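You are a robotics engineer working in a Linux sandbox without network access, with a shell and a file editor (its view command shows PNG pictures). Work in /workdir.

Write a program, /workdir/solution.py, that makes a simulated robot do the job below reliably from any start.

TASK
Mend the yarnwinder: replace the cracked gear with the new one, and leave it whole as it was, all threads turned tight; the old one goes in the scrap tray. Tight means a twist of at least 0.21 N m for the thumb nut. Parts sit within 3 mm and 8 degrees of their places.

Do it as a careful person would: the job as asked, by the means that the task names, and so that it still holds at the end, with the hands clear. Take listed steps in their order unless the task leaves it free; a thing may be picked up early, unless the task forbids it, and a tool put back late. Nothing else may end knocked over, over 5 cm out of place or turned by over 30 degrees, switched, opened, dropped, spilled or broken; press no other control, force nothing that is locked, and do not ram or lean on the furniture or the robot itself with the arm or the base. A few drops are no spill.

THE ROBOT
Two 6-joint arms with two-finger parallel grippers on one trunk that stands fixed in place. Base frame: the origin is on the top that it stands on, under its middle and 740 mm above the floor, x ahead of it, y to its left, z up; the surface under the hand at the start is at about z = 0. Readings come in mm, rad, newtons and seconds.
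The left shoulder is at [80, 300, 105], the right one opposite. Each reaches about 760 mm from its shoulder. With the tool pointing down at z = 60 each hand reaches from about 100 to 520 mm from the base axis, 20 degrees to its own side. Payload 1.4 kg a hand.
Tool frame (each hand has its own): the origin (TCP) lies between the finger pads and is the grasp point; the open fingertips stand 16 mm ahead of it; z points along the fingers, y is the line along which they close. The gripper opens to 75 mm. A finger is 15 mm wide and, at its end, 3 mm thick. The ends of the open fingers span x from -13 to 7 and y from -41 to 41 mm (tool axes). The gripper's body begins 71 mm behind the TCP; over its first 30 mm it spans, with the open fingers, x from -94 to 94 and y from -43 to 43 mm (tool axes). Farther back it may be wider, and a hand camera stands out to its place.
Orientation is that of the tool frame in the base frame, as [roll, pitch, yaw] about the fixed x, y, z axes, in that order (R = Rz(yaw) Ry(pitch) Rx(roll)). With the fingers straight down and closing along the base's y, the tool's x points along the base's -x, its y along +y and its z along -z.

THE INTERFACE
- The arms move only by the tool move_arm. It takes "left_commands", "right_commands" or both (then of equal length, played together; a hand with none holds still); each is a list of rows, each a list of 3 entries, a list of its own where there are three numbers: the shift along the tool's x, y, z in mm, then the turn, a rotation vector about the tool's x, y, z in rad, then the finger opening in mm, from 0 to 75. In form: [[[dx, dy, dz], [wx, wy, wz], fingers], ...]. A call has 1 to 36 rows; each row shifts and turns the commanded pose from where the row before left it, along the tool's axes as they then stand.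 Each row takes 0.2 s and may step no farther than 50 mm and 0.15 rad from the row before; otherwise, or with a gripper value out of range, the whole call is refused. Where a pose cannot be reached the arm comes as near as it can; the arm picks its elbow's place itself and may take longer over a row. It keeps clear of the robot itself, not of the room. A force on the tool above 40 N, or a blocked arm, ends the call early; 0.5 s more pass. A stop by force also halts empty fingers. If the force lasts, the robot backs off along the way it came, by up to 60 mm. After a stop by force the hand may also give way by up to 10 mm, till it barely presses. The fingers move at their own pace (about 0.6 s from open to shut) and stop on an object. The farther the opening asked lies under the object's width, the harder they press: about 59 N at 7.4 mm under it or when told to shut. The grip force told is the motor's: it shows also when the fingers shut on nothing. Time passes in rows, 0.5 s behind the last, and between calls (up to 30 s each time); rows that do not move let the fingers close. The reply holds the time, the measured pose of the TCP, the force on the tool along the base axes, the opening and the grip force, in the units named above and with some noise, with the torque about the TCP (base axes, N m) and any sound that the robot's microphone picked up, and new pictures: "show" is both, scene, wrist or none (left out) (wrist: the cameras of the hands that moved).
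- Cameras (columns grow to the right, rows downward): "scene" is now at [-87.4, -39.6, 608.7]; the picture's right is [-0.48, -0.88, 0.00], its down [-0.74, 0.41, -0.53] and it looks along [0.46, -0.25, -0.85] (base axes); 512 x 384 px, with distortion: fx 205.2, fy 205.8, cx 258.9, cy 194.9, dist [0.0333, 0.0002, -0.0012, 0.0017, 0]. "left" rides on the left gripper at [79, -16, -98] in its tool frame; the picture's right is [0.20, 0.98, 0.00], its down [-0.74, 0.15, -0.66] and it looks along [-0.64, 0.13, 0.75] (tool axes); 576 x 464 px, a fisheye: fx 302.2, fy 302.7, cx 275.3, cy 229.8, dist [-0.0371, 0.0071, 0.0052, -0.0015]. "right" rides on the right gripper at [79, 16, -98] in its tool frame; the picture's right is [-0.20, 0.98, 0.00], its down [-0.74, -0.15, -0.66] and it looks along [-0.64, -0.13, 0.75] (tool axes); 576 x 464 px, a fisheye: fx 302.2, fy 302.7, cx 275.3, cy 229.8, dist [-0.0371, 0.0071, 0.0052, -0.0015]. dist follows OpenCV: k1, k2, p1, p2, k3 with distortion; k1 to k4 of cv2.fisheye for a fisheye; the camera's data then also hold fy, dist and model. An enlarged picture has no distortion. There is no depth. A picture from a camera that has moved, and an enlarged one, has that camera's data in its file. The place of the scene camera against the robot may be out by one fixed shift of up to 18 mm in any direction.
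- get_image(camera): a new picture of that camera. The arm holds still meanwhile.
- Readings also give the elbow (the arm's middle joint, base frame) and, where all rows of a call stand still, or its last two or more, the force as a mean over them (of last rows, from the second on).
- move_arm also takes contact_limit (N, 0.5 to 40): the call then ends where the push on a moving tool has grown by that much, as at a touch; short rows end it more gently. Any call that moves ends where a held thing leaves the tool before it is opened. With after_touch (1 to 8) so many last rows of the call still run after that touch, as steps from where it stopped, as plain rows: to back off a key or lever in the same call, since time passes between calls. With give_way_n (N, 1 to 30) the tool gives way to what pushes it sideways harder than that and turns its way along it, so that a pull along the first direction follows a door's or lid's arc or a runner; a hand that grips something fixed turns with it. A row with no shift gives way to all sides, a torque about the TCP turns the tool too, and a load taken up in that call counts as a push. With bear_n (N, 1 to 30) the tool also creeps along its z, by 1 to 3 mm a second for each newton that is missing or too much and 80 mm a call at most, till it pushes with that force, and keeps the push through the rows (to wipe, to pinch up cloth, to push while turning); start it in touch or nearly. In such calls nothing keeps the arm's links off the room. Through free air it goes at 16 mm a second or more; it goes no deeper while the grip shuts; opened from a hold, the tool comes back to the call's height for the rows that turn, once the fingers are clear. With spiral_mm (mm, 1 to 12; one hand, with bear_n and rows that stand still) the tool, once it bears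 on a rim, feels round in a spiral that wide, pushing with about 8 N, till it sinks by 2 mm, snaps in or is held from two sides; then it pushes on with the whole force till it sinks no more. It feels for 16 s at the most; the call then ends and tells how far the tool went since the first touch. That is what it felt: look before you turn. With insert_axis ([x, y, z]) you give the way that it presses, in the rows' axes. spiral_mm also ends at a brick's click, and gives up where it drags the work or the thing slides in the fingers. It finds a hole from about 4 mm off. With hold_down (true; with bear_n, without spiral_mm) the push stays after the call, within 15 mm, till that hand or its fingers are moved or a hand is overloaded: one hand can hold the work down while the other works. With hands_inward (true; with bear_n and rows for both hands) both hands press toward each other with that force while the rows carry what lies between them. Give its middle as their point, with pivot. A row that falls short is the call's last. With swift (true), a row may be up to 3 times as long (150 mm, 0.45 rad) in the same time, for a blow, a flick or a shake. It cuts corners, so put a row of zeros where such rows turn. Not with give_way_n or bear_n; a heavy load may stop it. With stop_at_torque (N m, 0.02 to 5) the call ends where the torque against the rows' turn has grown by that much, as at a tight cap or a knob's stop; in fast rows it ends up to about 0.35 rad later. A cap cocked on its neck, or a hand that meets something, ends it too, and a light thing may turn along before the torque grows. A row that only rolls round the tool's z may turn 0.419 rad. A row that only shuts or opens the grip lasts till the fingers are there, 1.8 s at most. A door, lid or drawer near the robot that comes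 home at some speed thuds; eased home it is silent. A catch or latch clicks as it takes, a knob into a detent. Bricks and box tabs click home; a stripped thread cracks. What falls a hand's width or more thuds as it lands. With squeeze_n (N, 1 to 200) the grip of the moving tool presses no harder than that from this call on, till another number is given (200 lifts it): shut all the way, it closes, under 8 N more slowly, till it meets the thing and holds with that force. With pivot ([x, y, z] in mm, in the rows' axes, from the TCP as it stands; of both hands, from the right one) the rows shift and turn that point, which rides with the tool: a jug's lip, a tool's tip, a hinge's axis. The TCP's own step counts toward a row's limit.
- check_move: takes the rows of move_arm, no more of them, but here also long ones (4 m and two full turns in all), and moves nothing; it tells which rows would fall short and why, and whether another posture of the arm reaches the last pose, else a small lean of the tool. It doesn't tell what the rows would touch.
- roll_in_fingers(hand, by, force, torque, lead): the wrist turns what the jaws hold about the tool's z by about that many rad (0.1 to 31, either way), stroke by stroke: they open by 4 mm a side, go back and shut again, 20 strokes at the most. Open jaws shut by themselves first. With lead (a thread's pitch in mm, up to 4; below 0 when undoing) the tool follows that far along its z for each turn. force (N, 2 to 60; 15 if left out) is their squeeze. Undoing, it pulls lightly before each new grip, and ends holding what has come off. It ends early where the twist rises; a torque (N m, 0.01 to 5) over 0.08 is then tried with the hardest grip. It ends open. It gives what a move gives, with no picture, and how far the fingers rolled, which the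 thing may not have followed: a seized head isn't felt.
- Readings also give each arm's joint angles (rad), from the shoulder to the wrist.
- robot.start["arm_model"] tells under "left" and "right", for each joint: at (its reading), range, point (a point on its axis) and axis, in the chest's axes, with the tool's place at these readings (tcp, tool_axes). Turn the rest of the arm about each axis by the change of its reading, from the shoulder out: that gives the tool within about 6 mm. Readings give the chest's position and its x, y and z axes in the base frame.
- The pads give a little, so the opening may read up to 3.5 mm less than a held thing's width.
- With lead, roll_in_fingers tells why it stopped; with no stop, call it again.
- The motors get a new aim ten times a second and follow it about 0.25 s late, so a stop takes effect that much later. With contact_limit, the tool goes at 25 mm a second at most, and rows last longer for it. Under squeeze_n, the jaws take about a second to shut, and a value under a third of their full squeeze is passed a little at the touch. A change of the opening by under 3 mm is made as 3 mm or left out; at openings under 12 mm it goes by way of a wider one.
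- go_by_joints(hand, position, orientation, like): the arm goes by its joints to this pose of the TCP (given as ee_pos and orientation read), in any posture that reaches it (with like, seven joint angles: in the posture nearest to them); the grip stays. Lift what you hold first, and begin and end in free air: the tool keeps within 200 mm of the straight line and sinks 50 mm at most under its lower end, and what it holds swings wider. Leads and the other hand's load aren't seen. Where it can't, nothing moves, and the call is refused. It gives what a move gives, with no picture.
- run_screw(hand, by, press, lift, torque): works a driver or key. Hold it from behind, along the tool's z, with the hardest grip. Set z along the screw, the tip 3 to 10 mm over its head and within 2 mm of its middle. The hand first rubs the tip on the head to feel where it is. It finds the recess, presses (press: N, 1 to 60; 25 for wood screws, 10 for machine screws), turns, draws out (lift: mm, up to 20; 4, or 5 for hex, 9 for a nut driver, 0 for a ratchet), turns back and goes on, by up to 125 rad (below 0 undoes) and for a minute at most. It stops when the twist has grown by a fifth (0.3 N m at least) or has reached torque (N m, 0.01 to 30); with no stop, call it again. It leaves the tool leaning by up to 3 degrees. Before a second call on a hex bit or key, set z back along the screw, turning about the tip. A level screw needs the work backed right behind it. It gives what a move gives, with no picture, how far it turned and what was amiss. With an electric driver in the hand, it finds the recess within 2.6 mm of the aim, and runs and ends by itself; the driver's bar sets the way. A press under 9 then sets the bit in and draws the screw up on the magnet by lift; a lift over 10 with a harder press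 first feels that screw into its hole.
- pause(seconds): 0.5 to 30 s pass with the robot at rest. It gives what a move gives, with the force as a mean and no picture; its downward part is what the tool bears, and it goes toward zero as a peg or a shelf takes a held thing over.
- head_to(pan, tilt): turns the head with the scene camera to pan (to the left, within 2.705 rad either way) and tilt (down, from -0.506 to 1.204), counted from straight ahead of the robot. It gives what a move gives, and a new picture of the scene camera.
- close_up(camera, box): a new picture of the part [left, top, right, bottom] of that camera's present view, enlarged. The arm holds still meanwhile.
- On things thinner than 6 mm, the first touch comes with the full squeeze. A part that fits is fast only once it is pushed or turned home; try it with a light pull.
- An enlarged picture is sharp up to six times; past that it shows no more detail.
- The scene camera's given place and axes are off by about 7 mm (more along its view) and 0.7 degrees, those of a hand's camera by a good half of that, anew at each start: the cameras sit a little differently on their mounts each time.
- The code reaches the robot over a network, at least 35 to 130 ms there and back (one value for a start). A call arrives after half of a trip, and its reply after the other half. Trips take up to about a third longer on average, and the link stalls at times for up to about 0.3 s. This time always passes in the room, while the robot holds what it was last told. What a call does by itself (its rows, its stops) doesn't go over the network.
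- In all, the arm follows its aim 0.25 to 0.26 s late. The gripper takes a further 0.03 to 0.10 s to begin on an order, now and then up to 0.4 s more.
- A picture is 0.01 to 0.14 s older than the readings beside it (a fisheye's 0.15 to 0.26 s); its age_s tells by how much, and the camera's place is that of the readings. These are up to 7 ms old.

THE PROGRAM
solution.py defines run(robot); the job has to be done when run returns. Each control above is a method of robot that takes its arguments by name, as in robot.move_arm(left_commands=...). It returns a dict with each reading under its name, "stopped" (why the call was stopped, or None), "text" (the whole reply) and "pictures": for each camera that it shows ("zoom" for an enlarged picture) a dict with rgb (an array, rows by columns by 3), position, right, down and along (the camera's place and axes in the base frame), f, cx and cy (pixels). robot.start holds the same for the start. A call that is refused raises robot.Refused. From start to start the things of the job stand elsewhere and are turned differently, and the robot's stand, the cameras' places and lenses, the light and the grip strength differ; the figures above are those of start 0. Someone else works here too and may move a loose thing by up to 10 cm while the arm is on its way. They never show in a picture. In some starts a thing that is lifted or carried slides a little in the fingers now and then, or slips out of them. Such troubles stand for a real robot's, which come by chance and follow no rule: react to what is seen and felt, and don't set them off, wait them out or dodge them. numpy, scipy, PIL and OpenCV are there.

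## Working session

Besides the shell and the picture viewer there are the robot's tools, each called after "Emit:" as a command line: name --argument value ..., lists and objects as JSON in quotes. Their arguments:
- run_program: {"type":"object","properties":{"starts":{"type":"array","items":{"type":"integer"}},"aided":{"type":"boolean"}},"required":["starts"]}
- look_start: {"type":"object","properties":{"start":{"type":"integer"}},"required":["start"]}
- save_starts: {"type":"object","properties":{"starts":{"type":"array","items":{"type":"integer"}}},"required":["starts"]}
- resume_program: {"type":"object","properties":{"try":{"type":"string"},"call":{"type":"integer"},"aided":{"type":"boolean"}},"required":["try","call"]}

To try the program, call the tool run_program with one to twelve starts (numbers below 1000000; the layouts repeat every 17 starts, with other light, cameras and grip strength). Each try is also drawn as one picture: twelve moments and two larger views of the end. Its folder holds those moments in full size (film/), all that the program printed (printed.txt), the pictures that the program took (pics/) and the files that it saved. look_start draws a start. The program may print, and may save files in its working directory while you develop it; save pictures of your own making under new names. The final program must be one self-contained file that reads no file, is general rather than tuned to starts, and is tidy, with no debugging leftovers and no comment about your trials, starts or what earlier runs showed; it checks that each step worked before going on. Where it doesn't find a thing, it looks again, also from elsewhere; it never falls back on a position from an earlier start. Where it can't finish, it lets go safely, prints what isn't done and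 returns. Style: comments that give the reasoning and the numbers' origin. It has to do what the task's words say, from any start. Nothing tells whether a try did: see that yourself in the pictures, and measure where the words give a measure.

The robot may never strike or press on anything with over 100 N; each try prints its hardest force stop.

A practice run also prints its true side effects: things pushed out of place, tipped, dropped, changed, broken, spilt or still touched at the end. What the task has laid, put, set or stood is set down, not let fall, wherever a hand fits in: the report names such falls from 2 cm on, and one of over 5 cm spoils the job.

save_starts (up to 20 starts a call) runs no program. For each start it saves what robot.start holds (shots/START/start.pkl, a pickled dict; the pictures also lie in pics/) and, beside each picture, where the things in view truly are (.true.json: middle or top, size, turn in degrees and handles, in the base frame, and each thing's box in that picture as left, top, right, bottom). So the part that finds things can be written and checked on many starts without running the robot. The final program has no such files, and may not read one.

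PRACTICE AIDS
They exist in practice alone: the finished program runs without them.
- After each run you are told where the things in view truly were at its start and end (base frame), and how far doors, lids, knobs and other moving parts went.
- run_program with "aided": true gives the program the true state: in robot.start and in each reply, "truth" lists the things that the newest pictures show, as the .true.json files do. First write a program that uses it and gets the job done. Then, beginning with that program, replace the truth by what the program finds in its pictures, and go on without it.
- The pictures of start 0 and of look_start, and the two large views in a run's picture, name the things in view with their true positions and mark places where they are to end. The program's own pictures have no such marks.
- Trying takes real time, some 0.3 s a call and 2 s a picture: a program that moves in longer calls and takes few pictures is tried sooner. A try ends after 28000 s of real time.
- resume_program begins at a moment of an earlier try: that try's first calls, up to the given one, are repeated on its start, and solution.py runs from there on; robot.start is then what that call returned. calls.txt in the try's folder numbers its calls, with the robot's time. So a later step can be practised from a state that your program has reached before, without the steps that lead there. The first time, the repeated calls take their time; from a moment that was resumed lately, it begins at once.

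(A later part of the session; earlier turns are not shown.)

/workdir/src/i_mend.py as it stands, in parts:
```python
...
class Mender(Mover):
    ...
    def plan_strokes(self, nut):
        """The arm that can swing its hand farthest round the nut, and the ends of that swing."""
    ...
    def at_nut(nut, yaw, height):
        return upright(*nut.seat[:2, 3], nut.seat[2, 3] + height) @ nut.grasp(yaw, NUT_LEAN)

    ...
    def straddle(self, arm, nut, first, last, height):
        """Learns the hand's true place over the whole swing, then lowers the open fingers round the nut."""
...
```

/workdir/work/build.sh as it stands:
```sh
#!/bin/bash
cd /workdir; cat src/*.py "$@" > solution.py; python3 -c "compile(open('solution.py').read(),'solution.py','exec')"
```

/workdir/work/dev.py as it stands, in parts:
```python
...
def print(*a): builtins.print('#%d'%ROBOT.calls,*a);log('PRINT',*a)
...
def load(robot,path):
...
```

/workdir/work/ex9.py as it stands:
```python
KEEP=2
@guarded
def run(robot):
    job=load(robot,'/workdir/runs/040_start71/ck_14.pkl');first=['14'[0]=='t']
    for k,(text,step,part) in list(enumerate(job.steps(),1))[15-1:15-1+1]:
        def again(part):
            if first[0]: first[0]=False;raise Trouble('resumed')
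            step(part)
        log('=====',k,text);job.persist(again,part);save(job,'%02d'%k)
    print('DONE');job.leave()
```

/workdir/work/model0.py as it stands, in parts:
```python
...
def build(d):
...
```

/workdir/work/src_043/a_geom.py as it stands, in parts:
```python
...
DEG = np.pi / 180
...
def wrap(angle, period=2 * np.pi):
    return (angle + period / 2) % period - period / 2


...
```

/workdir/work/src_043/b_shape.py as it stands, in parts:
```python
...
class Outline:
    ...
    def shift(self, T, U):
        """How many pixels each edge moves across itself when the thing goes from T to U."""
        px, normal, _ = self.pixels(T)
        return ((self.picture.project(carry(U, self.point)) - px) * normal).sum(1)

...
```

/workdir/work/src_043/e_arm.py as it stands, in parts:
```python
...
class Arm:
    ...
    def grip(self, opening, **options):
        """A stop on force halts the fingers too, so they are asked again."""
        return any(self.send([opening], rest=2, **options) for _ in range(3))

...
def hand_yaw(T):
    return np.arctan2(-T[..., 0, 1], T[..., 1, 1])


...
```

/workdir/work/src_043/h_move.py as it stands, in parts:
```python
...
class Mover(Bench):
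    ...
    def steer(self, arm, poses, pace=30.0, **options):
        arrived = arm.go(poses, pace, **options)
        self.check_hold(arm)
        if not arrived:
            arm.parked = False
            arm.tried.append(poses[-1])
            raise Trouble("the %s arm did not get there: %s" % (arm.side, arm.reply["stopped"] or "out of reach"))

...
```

Emit:
run_program --starts '[107,108,109,110,111,112,113,114,115,116,117,118]' --aided false

```text
start 107: the program ran to its end; ended at 1341 s after 738 calls; force stops 0; side effects: none; picture: runs/046_start107/film.png
truly, at the start (base frame, mm): new gear middle [411.0, 258.0, 32.0], turned 11.0 degrees; double gear middle [320.0, 20.0, 38.0], turned -90.0 degrees; bridge bar middle [320.0, 20.0, 62.0], turned -90.0 degrees; crank middle [303.0, 72.0, 91.0], turned -90.0 degrees; yarn cone middle [320.0, -25.0, 112.0], turned -90.0 degrees; thumb nut middle [320.0, 145.0, 74.0], turned -90.0 degrees; thumb nut middle [320.0, -105.0, 74.0], turned -90.0 degrees; axle cap middle [320.0, 72.0, 93.0], turned -90.0 degrees; cracked gear middle [320.0, 72.0, 52.0], turned -90.0 degrees; scrap top [360.0, -350.0, 4.0], turned -90.0 degrees; scrap tray middle [360.0, -350.0, 14.0], turned -90.0 degrees; leaflet middle [570.0, -36.0, 133.0], turned -100.0 degrees
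truly, at the end (base frame, mm): new gear middle [320.0, 72.0, 52.0], turned -28.0 degrees; double gear middle [320.0, 21.0, 38.0], turned -89.0 degrees; cone pinion middle [320.0, -25.0, 52.0], turned -93.0 degrees; bridge bar middle [320.0, 20.0, 61.0], turned -90.0 degrees; crank middle [303.0, 72.0, 91.0], turned -88.0 degrees; yarn cone middle [320.0, -25.0, 112.0], turned -92.0 degrees; thumb nut middle [320.0, 145.0, 74.0], turned -54.0 degrees; thumb nut middle [320.0, -105.0, 75.0], turned -45.0 degrees; axle cap middle [320.0, 72.0, 93.0], turned -1.0 degrees; cracked gear middle [363.0, -353.0, 36.0], turned -152.0 degrees; scrap top [360.0, -350.0, 4.0], turned -90.0 degrees; scrap tray middle [360.0, -350.0, 14.0], turned -90.0 degrees
Setback: the double gear is not where it was.
The yarnwinder is mended.

start 108: the program ran to its end; ended at 1163 s after 685 calls; force stops 0; side effects: none; picture: runs/046_start108/film.png
truly, at the start (base frame, mm): new gear middle [214.0, 111.0, 32.0], turned 25.0 degrees; double gear middle [320.0, -179.0, 38.0], turned -86.0 degrees; bridge bar middle [320.0, -180.0, 62.0], turned -90.0 degrees; crank middle [303.0, -128.0, 91.0], turned -90.0 degrees; yarn cone middle [320.0, -225.0, 112.0], turned -103.0 degrees; thumb nut middle [320.0, -55.0, 74.0], turned -90.0 degrees; thumb nut middle [320.0, -305.0, 74.0], turned -90.0 degrees; axle cap middle [320.0, -128.0, 93.0], turned -90.0 degrees; cracked gear middle [320.0, -128.0, 52.0], turned -90.0 degrees; scrap top [360.0, -550.0, 4.0], turned -90.0 degrees; leaflet middle [509.0, -99.0, 133.0], turned -80.0 degrees; scrap tray middle [360.0, -550.0, 14.0], turned -90.0 degrees
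truly, at the end (base frame, mm): new gear middle [320.0, -128.0, 52.0], turned 25.0 degrees; double gear middle [320.0, -180.0, 38.0], turned -143.0 degrees; cone pinion middle [320.0, -225.0, 52.0], turned 8.0 degrees; bridge bar middle [320.0, -180.0, 62.0], turned -90.0 degrees; crank middle [302.0, -127.0, 91.0], turned -92.0 degrees; yarn cone middle [320.0, -225.0, 112.0], turned -57.0 degrees; thumb nut middle [320.0, -55.0, 75.0], turned -77.0 degrees; thumb nut middle [320.0, -305.0, 74.0], turned -56.0 degrees; axle cap middle [320.0, -128.0, 93.0], turned -88.0 degrees; cracked gear middle [365.0, -554.0, 36.0], turned -149.0 degrees; scrap top [360.0, -550.0, 4.0], turned -90.0 degrees; scrap tray middle [360.0, -550.0, 14.0], turned -90.0 degrees
The yarnwinder is mended.

start 109: the program ran to its end; ended at 1281 s after 757 calls; force stops 0; side effects: none; picture: runs/046_start109/film.png
truly, at the start (base frame, mm): new gear middle [165.0, 120.0, 32.0], turned -33.0 degrees; double gear middle [220.0, -130.0, 38.0], turned -90.0 degrees; bridge bar middle [220.0, -130.0, 62.0], turned -90.0 degrees; crank middle [203.0, -78.0, 91.0], turned -90.0 degrees; yarn cone middle [220.0, -175.0, 112.0], turned -90.0 degrees; thumb nut middle [220.0, -5.0, 74.0], turned -90.0 degrees; thumb nut middle [220.0, -255.0, 74.0], turned -90.0 degrees; axle cap middle [220.0, -78.0, 93.0], turned -90.0 degrees; cracked gear middle [220.0, -78.0, 52.0], turned -90.0 degrees; scrap top [260.0, -500.0, 4.0], turned -90.0 degrees; scrap tray middle [260.0, -500.0, 14.0], turned -90.0 degrees; leaflet middle [451.0, -28.0, 133.0], turned -101.0 degrees
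truly, at the end (base frame, mm): new gear middle [220.0, -78.0, 52.0], turned -34.0 degrees; double gear middle [220.0, -130.0, 38.0], turned -146.0 degrees; bridge bar middle [220.0, -130.0, 61.0], turned -90.0 degrees; crank middle [203.0, -77.0, 91.0], turned -92.0 degrees; yarn cone middle [220.0, -176.0, 112.0], turned -93.0 degrees; thumb nut middle [220.0, -5.0, 74.0], turned 35.0 degrees; thumb nut middle [220.0, -255.0, 75.0], turned -116.0 degrees; axle cap middle [220.0, -78.0, 93.0], turned -89.0 degrees; cracked gear middle [263.0, -505.0, 36.0], turned 176.0 degrees; scrap top [260.0, -500.0, 4.0], turned -90.0 degrees; scrap tray middle [260.0, -500.0, 14.0], turned -90.0 degrees
The yarnwinder is mended.

start 110: the program ran to its end; ended at 1107 s after 630 calls; force stops 0; side effects: none; picture: runs/046_start110/film.png
truly, at the start (base frame, mm): new gear middle [325.0, 143.0, 32.0], turned -140.0 degrees; double gear middle [320.0, -130.0, 38.0], turned -90.0 degrees; bridge bar middle [320.0, -130.0, 62.0], turned -90.0 degrees; crank middle [303.0, -78.0, 91.0], turned -90.0 degrees; yarn cone middle [320.0, -175.0, 112.0], turned -90.0 degrees; thumb nut middle [320.0, -5.0, 74.0], turned -90.0 degrees; thumb nut middle [320.0, -255.0, 74.0], turned -90.0 degrees; axle cap middle [320.0, -78.0, 93.0], turned -90.0 degrees; cracked gear middle [320.0, -78.0, 52.0], turned -90.0 degrees; scrap top [360.0, -500.0, 4.0], turned -90.0 degrees; scrap tray middle [360.0, -500.0, 14.0], turned -90.0 degrees; leaflet middle [604.0, -22.0, 133.0], turned -99.0 degrees
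truly, at the end (base frame, mm): new gear middle [320.0, -78.0, 52.0], turned -154.0 degrees; double gear middle [320.0, -130.0, 38.0], turned -109.0 degrees; cone pinion middle [320.0, -175.0, 52.0], turned -59.0 degrees; bridge bar middle [320.0, -130.0, 61.0], turned -90.0 degrees; crank middle [302.0, -78.0, 91.0], turned -91.0 degrees; yarn cone middle [320.0, -176.0, 112.0], turned -123.0 degrees; thumb nut middle [320.0, -5.0, 74.0], turned -165.0 degrees; thumb nut middle [320.0, -255.0, 75.0], turned -55.0 degrees; axle cap middle [320.0, -78.0, 93.0], turned -121.0 degrees; cracked gear middle [361.0, -502.0, 36.0], turned -150.0 degrees; scrap top [360.0, -500.0, 4.0], turned -90.0 degrees; scrap tray middle [360.0, -500.0, 14.0], turned -90.0 degrees
The yarnwinder is mended.

start 111: the program ran to its end; ended at 1199 s after 635 calls; force stops 0; side effects: none; picture: runs/046_start111/film.png
truly, at the start (base frame, mm): new gear middle [193.0, 217.0, 32.0], turned 48.0 degrees; double gear middle [320.0, -80.0, 38.0], turned -90.0 degrees; bridge bar middle [320.0, -80.0, 62.0], turned -90.0 degrees; crank middle [303.0, -28.0, 91.0], turned -90.0 degrees; yarn cone middle [320.0, -125.0, 112.0], turned -90.0 degrees; thumb nut middle [320.0, 45.0, 74.0], turned -90.0 degrees; thumb nut middle [320.0, -205.0, 74.0], turned -90.0 degrees; axle cap middle [320.0, -28.0, 93.0], turned -90.0 degrees; cracked gear middle [320.0, -28.0, 52.0], turned -90.0 degrees; scrap top [360.0, -450.0, 4.0], turned -90.0 degrees; scrap tray middle [360.0, -450.0, 14.0], turned -90.0 degrees; leaflet middle [587.0, -1.0, 133.0], turned -94.0 degrees
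truly, at the end (base frame, mm): new gear middle [320.0, -28.0, 52.0], turned -91.0 degrees; double gear middle [320.0, -80.0, 38.0], turned 18.0 degrees; cone pinion middle [320.0, -125.0, 52.0], turned -157.0 degrees; bridge bar middle [320.0, -79.0, 61.0], turned -90.0 degrees; crank middle [303.0, -28.0, 91.0], turned -90.0 degrees; yarn cone middle [320.0, -125.0, 112.0], turned -93.0 degrees; thumb nut middle [320.0, 45.0, 74.0], turned 13.0 degrees; thumb nut middle [320.0, -205.0, 74.0], turned -62.0 degrees; axle cap middle [320.0, -28.0, 93.0], turned -89.0 degrees; cracked gear middle [364.0, -453.0, 36.0], turned -151.0 degrees; scrap top [360.0, -450.0, 4.0], turned -90.0 degrees; scrap tray middle [360.0, -450.0, 14.0], turned -90.0 degrees
Setback: something has been moved.
The yarnwinder is mended.

start 112: the program ran to its end; ended at 1362 s after 712 calls; force stops 0; side effects: none; picture: runs/046_start112/film.png
truly, at the start (base frame, mm): new gear middle [91.0, -135.0, 32.0], turned -50.0 degrees; double gear middle [220.0, -130.0, 38.0], turned -90.0 degrees; bridge bar middle [220.0, -130.0, 62.0], turned -90.0 degrees; crank middle [203.0, -78.0, 91.0], turned -90.0 degrees; yarn cone middle [220.0, -175.0, 112.0], turned -90.0 degrees; thumb nut middle [220.0, -5.0, 74.0], turned -90.0 degrees; thumb nut middle [220.0, -255.0, 74.0], turned -90.0 degrees; axle cap middle [220.0, -78.0, 93.0], turned -90.0 degrees; cracked gear middle [220.0, -78.0, 52.0], turned -90.0 degrees; scrap top [260.0, -500.0, 4.0], turned -90.0 degrees; leaflet middle [411.0, -104.0, 133.0], turned -88.0 degrees; scrap tray middle [260.0, -500.0, 14.0], turned -90.0 degrees
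truly, at the end (base frame, mm): new gear middle [220.0, -78.0, 52.0], turned -150.0 degrees; double gear middle [220.0, -130.0, 38.0], turned -47.0 degrees; cone pinion middle [220.0, -176.0, 52.0], turned 143.0 degrees; bridge bar middle [220.0, -131.0, 61.0], turned -90.0 degrees; crank middle [203.0, -79.0, 91.0], turned -89.0 degrees; yarn cone middle [220.0, -175.0, 112.0], turned -93.0 degrees; thumb nut middle [220.0, -5.0, 74.0], turned -56.0 degrees; thumb nut middle [220.0, -255.0, 75.0], turned 162.0 degrees; axle cap middle [220.0, -78.0, 93.0], turned -120.0 degrees; cracked gear middle [263.0, -504.0, 36.0], turned 179.0 degrees; scrap top [260.0, -500.0, 4.0], turned -90.0 degrees; scrap tray middle [260.0, -500.0, 14.0], turned -90.0 degrees; leaflet middle [411.0, -104.0, 133.0], turned -88.0 degrees
The yarnwinder is mended.

start 113: the program ran to its end; ended at 1394 s after 766 calls; force stops 0; side effects: none; picture: runs/046_start113/film.png
truly, at the start (base frame, mm): new gear middle [238.0, 146.0, 32.0], turned -118.0 degrees; double gear middle [220.0, -80.0, 38.0], turned -90.0 degrees; bridge bar middle [220.0, -80.0, 62.0], turned -90.0 degrees; crank middle [203.0, -28.0, 91.0], turned -90.0 degrees; yarn cone middle [220.0, -125.0, 112.0], turned -90.0 degrees; thumb nut middle [220.0, 45.0, 74.0], turned -90.0 degrees; thumb nut middle [220.0, -205.0, 74.0], turned -90.0 degrees; axle cap middle [220.0, -28.0, 93.0], turned -90.0 degrees; cracked gear middle [220.0, -28.0, 52.0], turned -90.0 degrees; scrap top [260.0, -450.0, 4.0], turned -90.0 degrees; scrap tray middle [260.0, -450.0, 14.0], turned -90.0 degrees; leaflet middle [495.0, -39.0, 133.0], turned -102.0 degrees
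truly, at the end (base frame, mm): new gear middle [220.0, -28.0, 52.0], turned -89.0 degrees; double gear middle [220.0, -79.0, 38.0], turned -90.0 degrees; cone pinion middle [220.0, -125.0, 52.0], turned -91.0 degrees; bridge bar middle [220.0, -80.0, 61.0], turned -90.0 degrees; crank middle [204.0, -28.0, 91.0], turned -89.0 degrees; yarn cone middle [219.0, -125.0, 112.0], turned -91.0 degrees; thumb nut middle [220.0, 45.0, 74.0], turned -19.0 degrees; thumb nut middle [220.0, -205.0, 74.0], turned 62.0 degrees; axle cap middle [220.0, -28.0, 93.0], turned -89.0 degrees; cracked gear middle [263.0, -451.0, 36.0], turned 179.0 degrees; scrap top [260.0, -450.0, 4.0], turned -90.0 degrees; scrap tray middle [260.0, -450.0, 14.0], turned -90.0 degrees
Setback: the crank cannot be brought to its place as it is held.
The yarnwinder is mended.

start 114: the program ran to its end; ended at 1103 s after 610 calls; force stops 0; side effects: none; picture: runs/046_start114/film.png
truly, at the start (base frame, mm): new gear middle [282.0, -3.0, 32.0], turned 10.0 degrees; double gear middle [320.0, -230.0, 38.0], turned -90.0 degrees; bridge bar middle [320.0, -230.0, 62.0], turned -90.0 degrees; crank middle [303.0, -178.0, 91.0], turned -90.0 degrees; yarn cone middle [320.0, -275.0, 112.0], turned -90.0 degrees; thumb nut middle [320.0, -105.0, 74.0], turned -90.0 degrees; thumb nut middle [320.0, -355.0, 74.0], turned -90.0 degrees; axle cap middle [320.0, -178.0, 93.0], turned -90.0 degrees; cracked gear middle [320.0, -178.0, 52.0], turned -90.0 degrees; scrap top [360.0, -600.0, 4.0], turned -90.0 degrees; leaflet middle [565.0, -285.0, 133.0], turned -91.0 degrees; scrap tray middle [360.0, -600.0, 14.0], turned -90.0 degrees
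truly, at the end (base frame, mm): new gear middle [320.0, -178.0, 52.0], turned -33.0 degrees; double gear middle [320.0, -230.0, 38.0], turned -54.0 degrees; cone pinion middle [320.0, -275.0, 52.0], turned -156.0 degrees; bridge bar middle [320.0, -229.0, 61.0], turned -90.0 degrees; crank middle [303.0, -177.0, 91.0], turned -93.0 degrees; yarn cone middle [320.0, -275.0, 112.0], turned -93.0 degrees; thumb nut middle [320.0, -105.0, 74.0], turned -57.0 degrees; thumb nut middle [320.0, -355.0, 75.0], turned -76.0 degrees; axle cap middle [320.0, -178.0, 93.0], turned -90.0 degrees; cracked gear middle [363.0, -600.0, 36.0], turned -153.0 degrees; scrap top [360.0, -600.0, 4.0], turned -90.0 degrees; scrap tray middle [360.0, -600.0, 14.0], turned -90.0 degrees; leaflet middle [565.0, -285.0, 133.0], turned -91.0 degrees
The yarnwinder is mended.

start 115: the program ran to its end; ended at 1203 s after 627 calls; force stops 0; side effects: none; picture: runs/046_start115/film.png
truly, at the start (base frame, mm): new gear middle [126.0, 46.0, 32.0], turned -71.0 degrees; double gear middle [270.0, -130.0, 38.0], turned -90.0 degrees; bridge bar middle [270.0, -130.0, 62.0], turned -90.0 degrees; crank middle [253.0, -78.0, 91.0], turned -90.0 degrees; yarn cone middle [270.0, -175.0, 112.0], turned -90.0 degrees; thumb nut middle [270.0, -5.0, 74.0], turned -90.0 degrees; thumb nut middle [270.0, -255.0, 74.0], turned -90.0 degrees; axle cap middle [270.0, -78.0, 93.0], turned -90.0 degrees; cracked gear middle [270.0, -78.0, 52.0], turned -90.0 degrees; scrap top [310.0, -500.0, 4.0], turned -90.0 degrees; leaflet middle [456.0, -144.0, 133.0], turned -98.0 degrees; scrap tray middle [310.0, -500.0, 14.0], turned -90.0 degrees
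truly, at the end (base frame, mm): new gear middle [270.0, -78.0, 52.0], turned -155.0 degrees; double gear middle [270.0, -129.0, 38.0], turned -37.0 degrees; cone pinion middle [270.0, -175.0, 52.0], turned 162.0 degrees; bridge bar middle [270.0, -129.0, 61.0], turned -90.0 degrees; crank middle [253.0, -77.0, 91.0], turned -93.0 degrees; yarn cone middle [270.0, -174.0, 112.0], turned -77.0 degrees; thumb nut middle [270.0, -5.0, 74.0], turned -49.0 degrees; thumb nut middle [270.0, -255.0, 74.0], turned -95.0 degrees; axle cap middle [270.0, -78.0, 93.0], turned -89.0 degrees; cracked gear middle [314.0, -505.0, 36.0], turned 180.0 degrees; scrap top [310.0, -500.0, 4.0], turned -90.0 degrees; scrap tray middle [310.0, -500.0, 14.0], turned -90.0 degrees; leaflet middle [456.0, -144.0, 133.0], turned -98.0 degrees
The yarnwinder is mended.

start 116: the program ran to its end; ended at 1169 s after 670 calls; force stops 0; side effects: none; picture: runs/046_start116/film.png
truly, at the start (base frame, mm): new gear middle [234.0, 170.0, 32.0], turned 84.0 degrees; double gear middle [270.0, -130.0, 38.0], turned -90.0 degrees; bridge bar middle [270.0, -130.0, 62.0], turned -90.0 degrees; crank middle [253.0, -78.0, 91.0], turned -90.0 degrees; yarn cone middle [270.0, -175.0, 112.0], turned -90.0 degrees; thumb nut middle [270.0, -5.0, 74.0], turned -90.0 degrees; thumb nut middle [270.0, -255.0, 74.0], turned -90.0 degrees; axle cap middle [270.0, -78.0, 93.0], turned -90.0 degrees; cracked gear middle [270.0, -78.0, 52.0], turned -90.0 degrees; scrap top [310.0, -500.0, 4.0], turned -90.0 degrees; leaflet middle [485.0, -81.0, 133.0], turned -86.0 degrees; scrap tray middle [310.0, -500.0, 14.0], turned -90.0 degrees
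truly, at the end (base frame, mm): new gear middle [270.0, -78.0, 52.0], turned 35.0 degrees; double gear middle [270.0, -130.0, 38.0], turned -37.0 degrees; cone pinion middle [270.0, -175.0, 52.0], turned 172.0 degrees; bridge bar middle [270.0, -129.0, 61.0], turned -90.0 degrees; crank middle [253.0, -79.0, 91.0], turned -88.0 degrees; yarn cone middle [270.0, -175.0, 112.0], turned -123.0 degrees; thumb nut middle [270.0, -5.0, 74.0], turned -55.0 degrees; thumb nut middle [270.0, -255.0, 75.0], turned -55.0 degrees; axle cap middle [270.0, -78.0, 93.0], turned -89.0 degrees; cracked gear middle [311.0, -506.0, 36.0], turned 180.0 degrees; scrap top [310.0, -500.0, 4.0], turned -90.0 degrees; scrap tray middle [310.0, -500.0, 14.0], turned -90.0 degrees
The yarnwinder is mended.

start 117: the program ran to its end; ended at 1266 s after 675 calls; force stops 0; side effects: none; picture: runs/046_start117/film.png
truly, at the start (base frame, mm): new gear middle [377.0, 291.0, 32.0], turned 156.0 degrees; double gear middle [320.0, -30.0, 38.0], turned -90.0 degrees; bridge bar middle [320.0, -30.0, 62.0], turned -90.0 degrees; crank middle [303.0, 22.0, 91.0], turned -90.0 degrees; yarn cone middle [320.0, -75.0, 112.0], turned -90.0 degrees; thumb nut middle [320.0, 95.0, 74.0], turned -90.0 degrees; thumb nut middle [320.0, -155.0, 74.0], turned -90.0 degrees; axle cap middle [320.0, 22.0, 93.0], turned -90.0 degrees; cracked gear middle [320.0, 22.0, 52.0], turned -90.0 degrees; scrap top [360.0, -400.0, 4.0], turned -90.0 degrees; scrap tray middle [360.0, -400.0, 14.0], turned -90.0 degrees; leaflet middle [527.0, -68.0, 133.0], turned -95.0 degrees
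truly, at the end (base frame, mm): new gear middle [320.0, 22.0, 52.0], turned 93.0 degrees; double gear middle [320.0, -30.0, 38.0], turned 2.0 degrees; cone pinion middle [320.0, -75.0, 52.0], turned 166.0 degrees; bridge bar middle [319.0, -29.0, 61.0], turned -90.0 degrees; crank middle [303.0, 22.0, 91.0], turned -89.0 degrees; yarn cone middle [320.0, -75.0, 112.0], turned -129.0 degrees; thumb nut middle [320.0, 95.0, 74.0], turned -57.0 degrees; thumb nut middle [320.0, -155.0, 74.0], turned -87.0 degrees; axle cap middle [320.0, 22.0, 93.0], turned -59.0 degrees; cracked gear middle [373.0, -402.0, 36.0], turned -152.0 degrees; scrap top [360.0, -400.0, 4.0], turned -90.0 degrees; scrap tray middle [360.0, -400.0, 14.0], turned -90.0 degrees
The yarnwinder is mended.

start 118: the program ran to its end; ended at 1247 s after 683 calls; force stops 0; side effects: none; picture: runs/046_start118/film.png
truly, at the start (base frame, mm): new gear middle [350.0, 274.0, 32.0], turned -175.0 degrees; double gear middle [320.0, 20.0, 38.0], turned -90.0 degrees; bridge bar middle [320.0, 20.0, 62.0], turned -90.0 degrees; crank middle [303.0, 72.0, 91.0], turned -90.0 degrees; yarn cone middle [320.0, -25.0, 112.0], turned -90.0 degrees; thumb nut middle [320.0, 145.0, 74.0], turned -90.0 degrees; thumb nut middle [320.0, -105.0, 74.0], turned -90.0 degrees; axle cap middle [320.0, 72.0, 93.0], turned -90.0 degrees; cracked gear middle [320.0, 72.0, 52.0], turned -90.0 degrees; scrap top [360.0, -350.0, 4.0], turned -90.0 degrees; scrap tray middle [360.0, -350.0, 14.0], turned -90.0 degrees; leaflet middle [571.0, 135.0, 133.0], turned -72.0 degrees
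truly, at the end (base frame, mm): new gear middle [320.0, 72.0, 52.0], turned 150.0 degrees; double gear middle [320.0, 20.0, 38.0], turned -132.0 degrees; cone pinion middle [320.0, -25.0, 52.0], turned -35.0 degrees; bridge bar middle [320.0, 20.0, 62.0], turned -90.0 degrees; crank middle [303.0, 73.0, 91.0], turned -90.0 degrees; yarn cone middle [320.0, -25.0, 112.0], turned -91.0 degrees; thumb nut middle [320.0, 145.0, 74.0], turned -87.0 degrees; thumb nut middle [320.0, -105.0, 75.0], turned -19.0 degrees; axle cap middle [320.0, 72.0, 93.0], turned 30.0 degrees; cracked gear middle [361.0, -351.0, 36.0], turned -150.0 degrees; scrap top [360.0, -350.0, 4.0], turned -90.0 degrees; scrap tray middle [360.0, -350.0, 14.0], turned -90.0 degrees
Setback: the new gear slipped out of the fingers.
The yarnwinder is mended.
```

View /workdir/runs/046_start118/film.png

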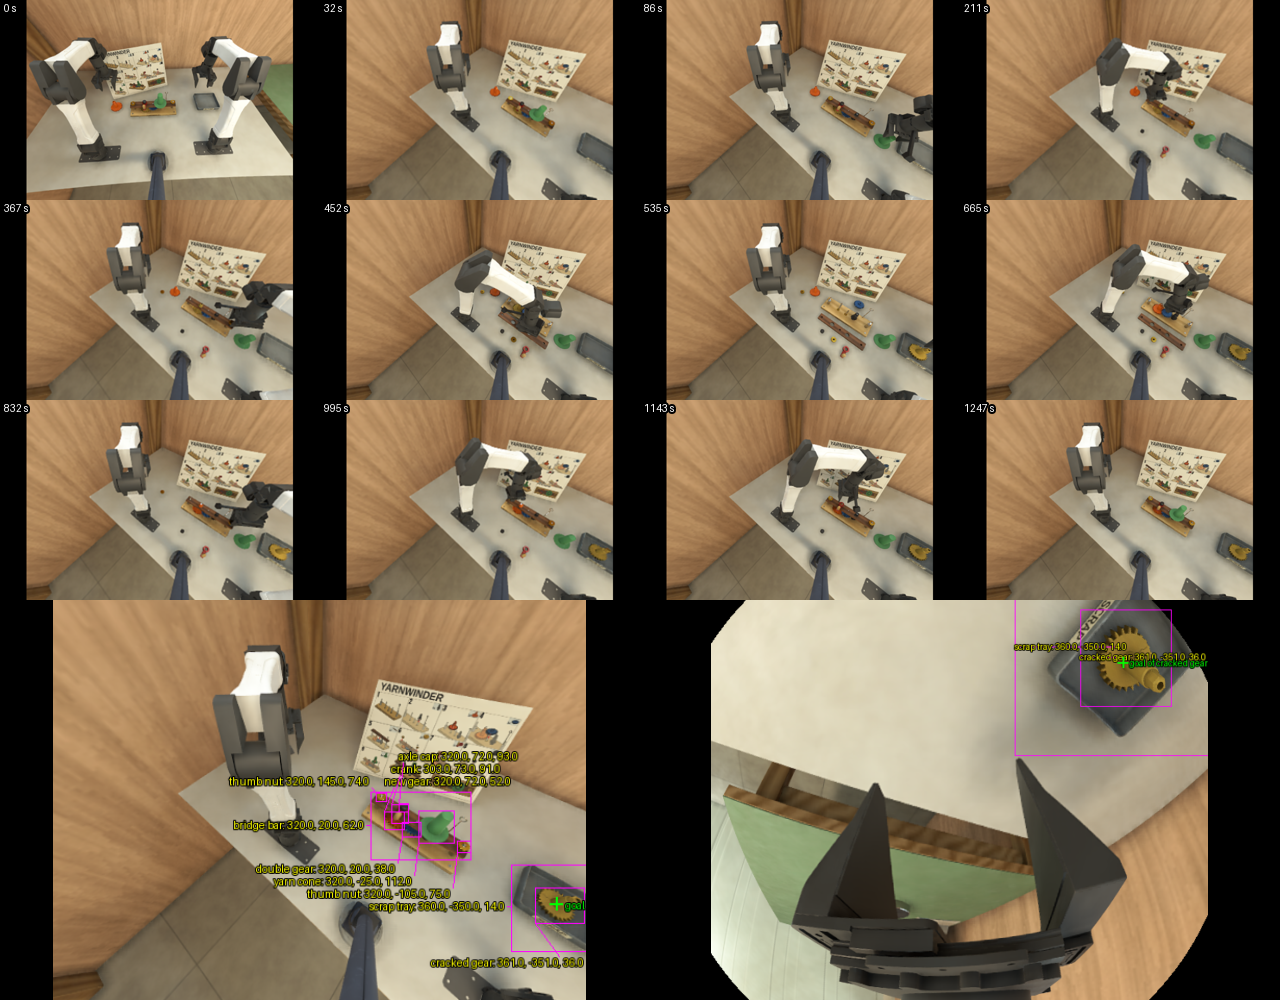

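```bash
cd /workdir && cp solution.py work/final_046.py && rm -rf work/src_046 && cp -r src work/src_046; ls runs/046_start118; grep -n "stop_at_torque" runs/046_start118/calls.txt | tail -3 | cut -c1-300; tail -3 runs/046_start118/calls.txt | cut -c1-300; cat work/res.sh; grep "checkpoint end" runs/043_start*/log.txt
```

```text
calls.txt
film
film.png
pics
printed.txt
solution.py
681 1240.7 s close_up
682 1242.2 s move_arm
683 1246.8 s move_arm
#!/bin/bash
# res.sh RUN CK STEPNO COUNT : builds a solution that resumes at a checkpoint (CK t### = begins with recover); STEPNO as in '===== N'
cat > /workdir/work/ex9.py <<P
KEEP=2
@guarded
def run(robot):
    job=load(robot,'/workdir/runs/$1/ck_$2.pkl');first=['$2'[0]=='t']
    for k,(text,step,part) in list(enumerate(job.steps(),1))[$3-1:$3-1+$4]:
        def again(part):
            if first[0]: first[0]=False;raise Trouble('resumed')
            step(part)
        log('=====',k,text);job.persist(again,part);save(job,'%02d'%k)
    print('DONE');job.leave()
P
/workdir/work/build.sh work/dev.py work/ex9.py
runs/043_start84/log.txt:== checkpoint end call 683 t 1209.0
runs/043_start85/log.txt:== checkpoint end call 660 t 1204.6
runs/043_start86/log.txt:== checkpoint end call 674 t 1148.1
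runs/043_start87/log.txt:== checkpoint end call 711 t 1280.5
runs/043_start88/log.txt:== checkpoint end call 654 t 1228.6
runs/043_start89/log.txt:== checkpoint end call 672 t 1213.7
runs/043_start90/log.txt:== checkpoint end call 720 t 1232.7
runs/043_start91/log.txt:== checkpoint end call 631 t 1101.0
runs/043_start93/log.txt:== checkpoint end call 659 t 1133.0
runs/043_start94/log.txt:== checkpoint end call 691 t 1189.1
runs/043_start97/log.txt:== checkpoint end call 684 t 1181.0
runs/043_start98/log.txt:== checkpoint end call 780 t 1229.0
```

```bash
cd /workdir && cat > work/brk.sh <<'EOF'
cat > /workdir/work/ex10.py <<P
@guarded
def run(robot):
    job=load(robot,'/workdir/runs/$1/ck_end.pkl')
    for name in ('left nut','right nut'):
        nut=job.parts[name];arm,first,last=job.plan_strokes(nut);job.straddle(arm,nut,first+0.1,last,0)
        arm.grip(nut.width-7,squeeze_n=200);out=[];y0=hand_yaw(arm.read)
        for k in range(36):
            arm.shift([0,0,0,0,0,1.2*DEG],rest=3);out.append('%.0f:%.2f'%(wrap(hand_yaw(arm.read)-y0)/DEG,arm.moment[2]))
        print(name,arm.side,' '.join(out))
        arm.grip(nut.wide);job.steer(arm,[job.at_nut(nut,hand_yaw(arm.tool),26)],10)
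P
/workdir/work/build.sh work/dev.py work/ex10.py
EOF
bash work/brk.sh 043_start86
```

```text
(no output)
```

Emit:
resume_program --try "043_start86" --call 674 --aided true

```text
start 86: the program ran to its end; ended at 1301 s after 97 calls; force stops 0; side effects: none; picture: runs/047_start86/film.png
truly, at the start (base frame, mm): new gear middle [86.0, 111.0, 32.0], turned 82.0 degrees; double gear middle [270.0, -130.0, 38.0], turned -90.0 degrees; bridge bar middle [270.0, -130.0, 62.0], turned -90.0 degrees; crank middle [253.0, -78.0, 91.0], turned -90.0 degrees; yarn cone middle [270.0, -175.0, 112.0], turned -90.0 degrees; thumb nut middle [270.0, -5.0, 74.0], turned -90.0 degrees; thumb nut middle [270.0, -255.0, 74.0], turned -90.0 degrees; axle cap middle [270.0, -78.0, 93.0], turned -90.0 degrees; cracked gear middle [270.0, -78.0, 52.0], turned -90.0 degrees; scrap top [310.0, -500.0, 4.0], turned -90.0 degrees; scrap tray middle [310.0, -500.0, 14.0], turned -90.0 degrees; leaflet middle [474.0, -44.0, 133.0], turned -89.0 degrees
truly, at the end (base frame, mm): new gear middle [270.0, -78.0, 52.0], turned 86.0 degrees; double gear middle [270.0, -130.0, 38.0], turned -179.0 degrees; cone pinion middle [270.0, -175.0, 52.0], turned -27.0 degrees; bridge bar middle [270.0, -129.0, 62.0], turned -90.0 degrees; crank middle [253.0, -77.0, 91.0], turned -92.0 degrees; yarn cone middle [269.0, -175.0, 112.0], turned -88.0 degrees; thumb nut middle [270.0, -5.0, 75.0], turned -18.0 degrees; thumb nut middle [270.0, -255.0, 75.0], turned -33.0 degrees; axle cap middle [270.0, -78.0, 93.0], turned -121.0 degrees; cracked gear middle [314.0, -504.0, 36.0], turned 180.0 degrees; scrap top [310.0, -500.0, 4.0], turned -90.0 degrees;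 scrap tray middle [310.0, -500.0, 14.0], turned -90.0 degrees; leaflet middle [474.0, -44.0, 133.0], turned -89.0 degrees
#720 left nut left 0:-0.13 0:-0.31 1:-0.38 2:-0.37 4:-0.36 5:-0.32 6:-0.29 8:-0.27 9:-0.25 10:-0.18 12:-0.12 13:-0.16 15:-0.14 16:-0.11 17:-0.10 18:-0.09 20:-0.08 21:-0.09 22:-0.07 23:-0.06 24:-0.07 25:-0.08 27:-0.06 28:-0.08 29:-0.08 30:-0.11 32:-0.07 33:-0.06 34:-0.09 35:-0.09 36:-0.06 38:-0.10 39:-0.05 40:-0.08 41:-0.12 42:-0.12
#769 right nut right 0:-0.07 1:-0.17 2:-0.15 4:-0.11 5:-0.12 6:-0.10 7:-0.10 8:-0.09 10:-0.09 11:-0.11 12:-0.09 13:-0.09 15:-0.11 16:-0.04 17:-0.10 18:-0.09 20:-0.07 21:-0.08 22:-0.09 23:-0.06 25:-0.10 26:-0.09 27:-0.09 28:-0.05 29:-0.05 31:-0.09 32:-0.06 33:-0.06 34:-0.07 35:-0.06 37:-0.06 38:-0.04 39:-0.05 40:-0.10 41:-0.07 42:-0.09
```

```bash
cd /workdir && cp work/final_046.py solution.py; awk '/===== 12/,/===== 14/' runs/043_start86/log.txt | grep -vE "fit[0-9]" | cut -c1-175 | tail -88
```

```text
===== 12 put_on right nut
   travel     #387 t622 l [200.2 465.5 151.1] yaw 49 lean 9 r-c [-0.  -0.7 -1.7 -0.4  0.1 -0.3] F [1. 0. 2.] Mz -0.02 w 74.9
   travel     #388 t624 r [ 185.8 -474.6   61.5] yaw -59 lean 10 r-c [ 0.1  0.5  0.3  0.1 -0.1  0.1] F [1. 0. 2.] Mz 0.06 w 74.9
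      #389 right nut at [ 187.5 -479.5   -0.8] est-true [ 0.7 -1.5 -1.3] yaw -179.8/-45 tilt 0.0/0
      #392 right nut at [ 188.5 -479.8   -0.6] est-true [ 1.7 -1.8 -1.1] yaw -179.4/-45 tilt 0.0/0
   reach_for  #393 t628 r [ 186.1 -476.6   20.3] yaw -59 lean 10 r-c [-0.1 -0.1  0.1 -0.1  0.1  0. ] F [-0. -0.  2.] Mz 0.04 w 40.1
   close_on   #394 t630 r [ 185.9 -476.5   19.2] yaw -59 lean 10 r-c [-0.3 -0.  -1.   0.   0.  -0.1] F [ 1. -2.  0.] Mz -0.01 w 28.6
      #397 right nut at [ 189.  -482.3   41. ] est-true [ 1.1 -1.2 -0.5] yaw -179.7/-45 tilt 0.6/1
   lift       #397 t633 r [ 187.  -478.4   60.3] yaw -60 lean 10 r-c [ 0.8 -1.9 -2.  -0.1 -0.2 -0.3] F [ 0. -0. -3.] Mz -0.01 w 28.6
   travel     #398 t637 r [ 258.4 -258.3  114.5] yaw 0 lean 9 r-c [-1.  -0.7 -0.3  0.   0.1  0.1] F [-2. -1. -2.] Mz 0.05 w 28.6
      #400 right nut at [ 262.7 -258.7   94.9] est-true [ 1.6  0.1 -0.6] yaw -119.4/15 tilt 0.5/0
      #406 right nut at [ 265.8 -256.7   91. ] est-true [ 1.5  0.1 -0.5] yaw -119.8/15 tilt 0.5/1
   aim        #410 t646 r [ 260.2 -256.9  107.7] yaw -0 lean 9 r-c [ 0.6 -1.3 -0.6 -0.7  0.1 -1. ] F [-2. -0. -2.] Mz -0.03 w 28.6
   touch      #411 t648 r [ 262.5 -256.7   92.9] yaw -0 lean 9 r-c [0. 0. 0. 0. 0. 0.] F [-1.  1.  2.] Mz 0.03 w 28.6
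         above seat 6.8 est-true [ 1.4 -0.2 -0.9] yaw -120.0/15 tilt 0.1/0
   bear       #412 t650 r [ 262.4 -256.6   92.7] yaw -0 lean 10 r-c [0. 0. 0. 0. 0. 0.] F [3. 2. 6.] Mz -0.07 w 28.6
         above seat 6.6 est-true [ 1.4 -0.  -1.1] yaw -120.0/15 tilt 0.3/0
      #417 right nut at [ 265.3 -256.6   75. ] est-true [0.1 0.2 0.5] yaw -120.3/15 tilt 0.2/0
   strokes right -93 117
   travel     #418 t661 r [ 263.2 -251.3  113.9] yaw -92 lean 12 r-c [-0.9  0.3  0.1  0.2  0.2  0.3] F [ 2. -0.  1.] Mz 0.04 w 40.6
   straddle   #426 t676 r [ 266.9 -260.8   95.5] yaw 117 lean 12 r-c [-0.1  0.1  0.2 -0.1 -0.   0.2] F [3. 0. 1.] Mz 0.0 w 40.6
   stroke     #427 t680 r [ 265.7 -252.    93.1] yaw -92 lean 12 r-c [ 0.3  0.1  0.3  0.2 -0.1  1.1] F [-2.  1.  3.] Mz 0.0 w 28.3
   stroke     #429 t689 r [ 265.5 -252.4   91.9] yaw -92 lean 11 r-c [ 0.1 -0.3 -0.2  0.5 -0.5  1. ] F [-2. -1.  3.] Mz 0.07 w 28.3
   stroke     #431 t698 r [ 265.5 -251.9   90.8] yaw -92 lean 12 r-c [ 0.1  0.3 -0.6  0.2 -0.1  0.9] F [-3.  0. -0.] Mz 0.07 w 28.3
   stroke     #433 t706 r [ 265.7 -251.7   89.5] yaw -92 lean 12 r-c [ 0.3  0.5 -1.2  0.1 -0.1  1. ] F [-1. -1.  3.] Mz 0.05 w 28.3
      #436 right nut at [ 265.6 -256.6   71.8] est-true [0.4 0.1 0.3] yaw 6.2/-105 tilt 0.2/0
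   stroke     #437 t715 r [ 265.8 -252.3   88.8] yaw -92 lean 12 r-c [ 0.3 -0.1 -1.5  0.2 -0.3  0.9] F [-1. -0.  4.] Mz 0.06 w 28.3
   stroke     #439 t724 r [ 265.1 -251.2   87.5] yaw -92 lean 12 r-c [-0.3  1.  -2.1  0.1 -0.1  1.1] F [-3. -1.  4.] Mz 0.06 w 28.3
      #450 right nut at [ 265.7 -256.6   69.1] est-true [0.5 0.2 0.6] yaw -0.8/134 tilt 0.2/0
      [456 move_arm] stopped in row 33 (right hand): the torque grew by the amount asked; the commanded pose is now the measured one
   twist      #457 t789 r [ 265.1 -254.9   84.7] yaw -69 lean 13 r-c [ 0.2  0.3 -0.  -0.2  0.1  2.4] F [-3. -3. -0.] Mz 0.06 w 28.3
   twist      #458 t791 r [ 265.1 -256.    84.4] yaw -70 lean 13 r-c [ 0.2 -0.8 -0.3 -0.2 -0.   2.9] F [4. 1. 5.] Mz 0.07 w 28.3
   twist      #459 t792 r [ 265.1 -254.9   84.4] yaw -72 lean 14 r-c [ 0.2  0.3 -0.3 -0.4 -0.3  2.8] F [ 1. -2.  4.] Mz 0.07 w 28.3
   twist      #460 t794 r [ 265.3 -255.4   84.5] yaw -74 lean 13 r-c [ 0.4 -0.3 -0.1 -0.3 -0.1  2.7] F [-2. -1.  0.] Mz 0.09 w 28.3
   twist      #461 t795 r [ 265.2 -255.3   84.7] yaw -76 lean 13 r-c [ 0.3 -0.1 -0.  -0.3 -0.2  2.9] F [ 3. -0.  2.] Mz 0.07 w 28.3
   twist      #462 t796 r [ 265.2 -255.3   84.7] yaw -78 lean 13 r-c [ 0.4 -0.1  0.  -0.3 -0.2  2.8] F [ 0. -0.  1.] Mz 0.09 w 28.3
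   twist      #463 t798 r [ 265.2 -255.4   84.7] yaw -80 lean 14 r-c [ 0.4 -0.2  0.  -0.3 -0.2  2.6] F [ 1. -0.  1.] Mz 0.05 w 28.3
   twist      #464 t799 r [ 265.3 -255.4   84.7] yaw -82 lean 13 r-c [ 0.4 -0.2 -0.  -0.3 -0.1  2.6] F [-4. -1. -0.] Mz 0.06 w 28.3
   twist      #465 t800 r [ 265.3 -255.9   84.8] yaw -84 lean 14 r-c [ 0.4 -0.8  0.1 -0.3 -0.2  2.8] F [5. 1. 3.] Mz 0.08 w 28.3
   twist      #466 t802 r [ 265.3 -255.8   84.8] yaw -86 lean 14 r-c [ 0.4 -0.6  0.1 -0.3 -0.2  2.6] F [ 0. -0.  1.] Mz 0.05 w 28.3
   twist      #467 t803 r [ 265.2 -255.9   84.8] yaw -88 lean 13 r-c [ 0.4 -0.7  0.2 -0.4 -0.1  2.6] F [-2. -1.  0.] Mz 0.09 w 28.3
   twist      #468 t805 r [ 265.3 -255.4   85. ] yaw -90 lean 14 r-c [ 0.4 -0.3  0.3 -0.4 -0.2  2.9] F [3. 0. 2.] Mz 0.07 w 28.3
   twist      #469 t806 r [ 265.2 -255.4   84.9] yaw -92 lean 14 r-c [ 0.3 -0.2  0.2 -0.4 -0.1  2.8] F [ 2. -1.  1.] Mz 0.09 w 28.3
      [472 move_arm] stopped in row 13 (right hand): the torque grew by the amount asked; the commanded pose is now the measured one
   twist      #473 t817 r [ 263.7 -261.3   87.2] yaw 59 lean 12 r-c [-0.1 -0.2  0.  -0.   0.1  5.4] F [-1. -2.  0.] Mz 0.31 w 28.3
   twist      #474 t818 r [ 263.7 -261.2   87.2] yaw 58 lean 12 r-c [-0.1 -0.1  0.  -0.2  0.1  6. ] F [-2. -2.  0.] Mz 0.47 w 28.3
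   twist      #475 t820 r [ 264.  -261.9   87.5] yaw 56 lean 12 r-c [ 0.2 -0.9  0.3  0.   0.   6.6] F [ 3. -0.  2.] Mz 0.52 w 28.3
      #479 right nut at [ 265.3 -256.8   67.4] est-true [ 0.1  0.  -0.1] yaw -9.3/13 tilt 0.0/0
== checkpoint 12 call 479 t 823.0
===== 13 put_on left nut
   travel     #481 t828 r [186.9  77.9  63.6] yaw 72 lean 10 r-c [-4.7 -1.6  1.2  0.   0.2  0.8] F [-2. -6. -1.] Mz 0.06 w 74.9
      #482 left nut at [200.7  85.5  -1.4] est-true [-0.4  0.5 -1.9] yaw -89.6/45 tilt 0.1/0
      #485 left nut at [201.1  86.   -1.3] est-true [-0.   1.1 -1.8] yaw -89.4/45 tilt 0.1/0
   reach_for  #486 t833 r [198.9  81.7  19.4] yaw 70 lean 10 r-c [-0.4 -0.2  0.  -0.1  0.   0.1] F [-2. -3. -0.] Mz 0.01 w 41.0
   close_on   #487 t835 r [199.2  82.   18.2] yaw 70 lean 10 r-c [-0.1  0.1 -1.2  0.1 -0.1 -0. ] F [1. 2. 1.] Mz 0.05 w 29.3
      #490 left nut at [201.6  88.5  37.4] est-true [-0.5  0.5 -2.1] yaw -89.5/45 tilt 0.2/0
   lift       #490 t838 r [199.6  83.5  55.7] yaw 70 lean 10 r-c [ 0.5  2.3 -3.9  0.2 -0.2 -0. ] F [-0. -1. -3.] Mz 0.03 w 29.3
   travel     #491 t841 r [261.8 -13.5 115.4] yaw 69 lean 10 r-c [-0.2 -0.6  0.3 -0.  -0.2 -0.3] F [-0.  0.  2.] Mz -0.04 w 29.3
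      #493 left nut at [263.5  -7.7  96.9] est-true [-0.1  1.1 -1.6] yaw -90.7/44 tilt 1.3/1
      #497 left nut at [264.6  -7.1  91.4] est-true [-0.9  1.7 -2.1] yaw -90.6/44 tilt 0.5/1
   aim        #500 t846 r [262.1 -12.  107.5] yaw 70 lean 9 r-c [-0.8  0.2  0.2  0.2 -0.1 -0. ] F [-1. -0.  2.] Mz -0.05 w 29.3
   touch      #501 t848 r [262.  -12.  102.7] yaw 70 lean 9 r-c [0. 0. 0. 0. 0. 0.] F [-4. -5. -3.] Mz 0.03 w 29.3
         above seat 17.4 est-true [-1.4  1.7 -3.3] yaw -89.8/47 tilt 0.1/11
   bear       #502 t852 r [261.2  -9.1  88.7] yaw 69 lean 10 r-c [0. 0. 0. 0. 0. 0.] F [-1.  0.  6.] Mz -0.14 w 29.3
         above seat 3.5 est-true [-1.2  2.7 -4.2] yaw -91.2/42 tilt 0.7/0
   bear       #503 t853 r [261.1  -9.   88.9] yaw 69 lean 10 r-c [0. 0. 0. 0. 0. 0.] F [-1. -1.  5.] Mz -0.15 w 29.3
         above seat 3.6 est-true [-1.3  2.8 -4.1] yaw -91.1/42 tilt 0.6/0
      #507 left nut at [263.5  -6.3  73.4] est-true [-1.   0.5 -1.1] yaw -92.4/42 tilt 0.7/0
   strokes right -50 160
   travel     #508 t864 r [262.8  -3.8 114.4] yaw -49 lean 12 r-c [ 0.5 -0.2  0.3 -0.1  0.   0.5] F [-2. -4. -1.] Mz 0.05 w 40.3
   straddle   #516 t879 r [268.7  -9.2  96.2] yaw 160 lean 12 r-c [-0.  -0.3  0.4  0.   0.1  0.1] F [-0. -0.  2.] Mz -0.06 w 40.3
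   stroke     #517 t883 r [262.1  -3.4  93.1] yaw -49 lean 12 r-c [ 0.7 -0.1  0.2 -0.3 -0.4  1.2] F [-4. -3.  1.] Mz 0.02 w 29.0
   stroke     #519 t892 r [260.7  -2.3  90.8] yaw -49 lean 12 r-c [-0.8  1.  -1.3  0.1 -0.2  1.3] F [-3. -4. -0.] Mz 0.1 w 29.0
   stroke     #521 t901 r [260.7  -2.3  90.2] yaw -49 lean 12 r-c [-0.8  1.  -1.2  0.2 -0.1  1.4] F [-2. -1.  0.] Mz 0.08 w 28.8
   stroke     #523 t910 r [260.4  -2.2  88.5] yaw -49 lean 12 r-c [-1.   1.2 -2.1  0.1 -0.1  1.1] F [-3. -4. -0.] Mz 0.07 w 28.3
      #526 left nut at [264.   -7.4  72.9] est-true [-0.5 -0.6  1.4] yaw 0.2/-67 tilt 0.1/0
   stroke     #527 t919 r [260.3  -2.2  89.6] yaw -49 lean 12 r-c [-1.2  1.1 -1.8 -0.1 -0.   1.2] F [-4. -5. -1.] Mz 0.06 w 28.3
   stroke     #529 t928 r [260.8  -2.3  89.1] yaw -48 lean 12 r-c [-0.7  1.  -1.6  0.   0.1  1.5] F [-3. -2. -1.] Mz 0.06 w 28.3
   stroke     #531 t936 r [261.1  -2.9  87.6] yaw -49 lean 12 r-c [-0.4  0.5 -2.3 -0.1 -0.2  1.2] F [-3. -4.  0.] Mz 0.07 w 28.3
      #538 left nut at [264.   -7.6  70. ] est-true [-0.4 -0.8  1.5] yaw -2.0/178 tilt 0.2/0
      [548 move_arm] stopped in row 16 (right hand): the torque grew by the amount asked; the commanded pose is now the measured one
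   twist      #549 t994 r [262.4 -12.1  85.1] yaw 75 lean 11 r-c [ 0.3 -0.7  0.1  0.   0.   5. ] F [2. 2. 2.] Mz 0.42 w 28.3
   twist      #550 t996 r [262.6 -12.1  85.1] yaw 74 lean 11 r-c [ 0.5 -0.7  0.  -0.1  0.   5.5] F [-2. -2. -0.] Mz 0.48 w 28.3
   twist      #551 t997 r [262.5 -12.2  85.1] yaw 72 lean 11 r-c [ 0.4 -0.8  0.   0.   0.   5.8] F [-3. -2. -0.] Mz 0.54 w 28.3
      #555 left nut at [263.7  -6.4  66.2] est-true [-0.8  0.4 -0.3] yaw 7.2/29 tilt 0.2/0
== checkpoint 13 call 555 t 1000.3
===== 14 put_on crank
```

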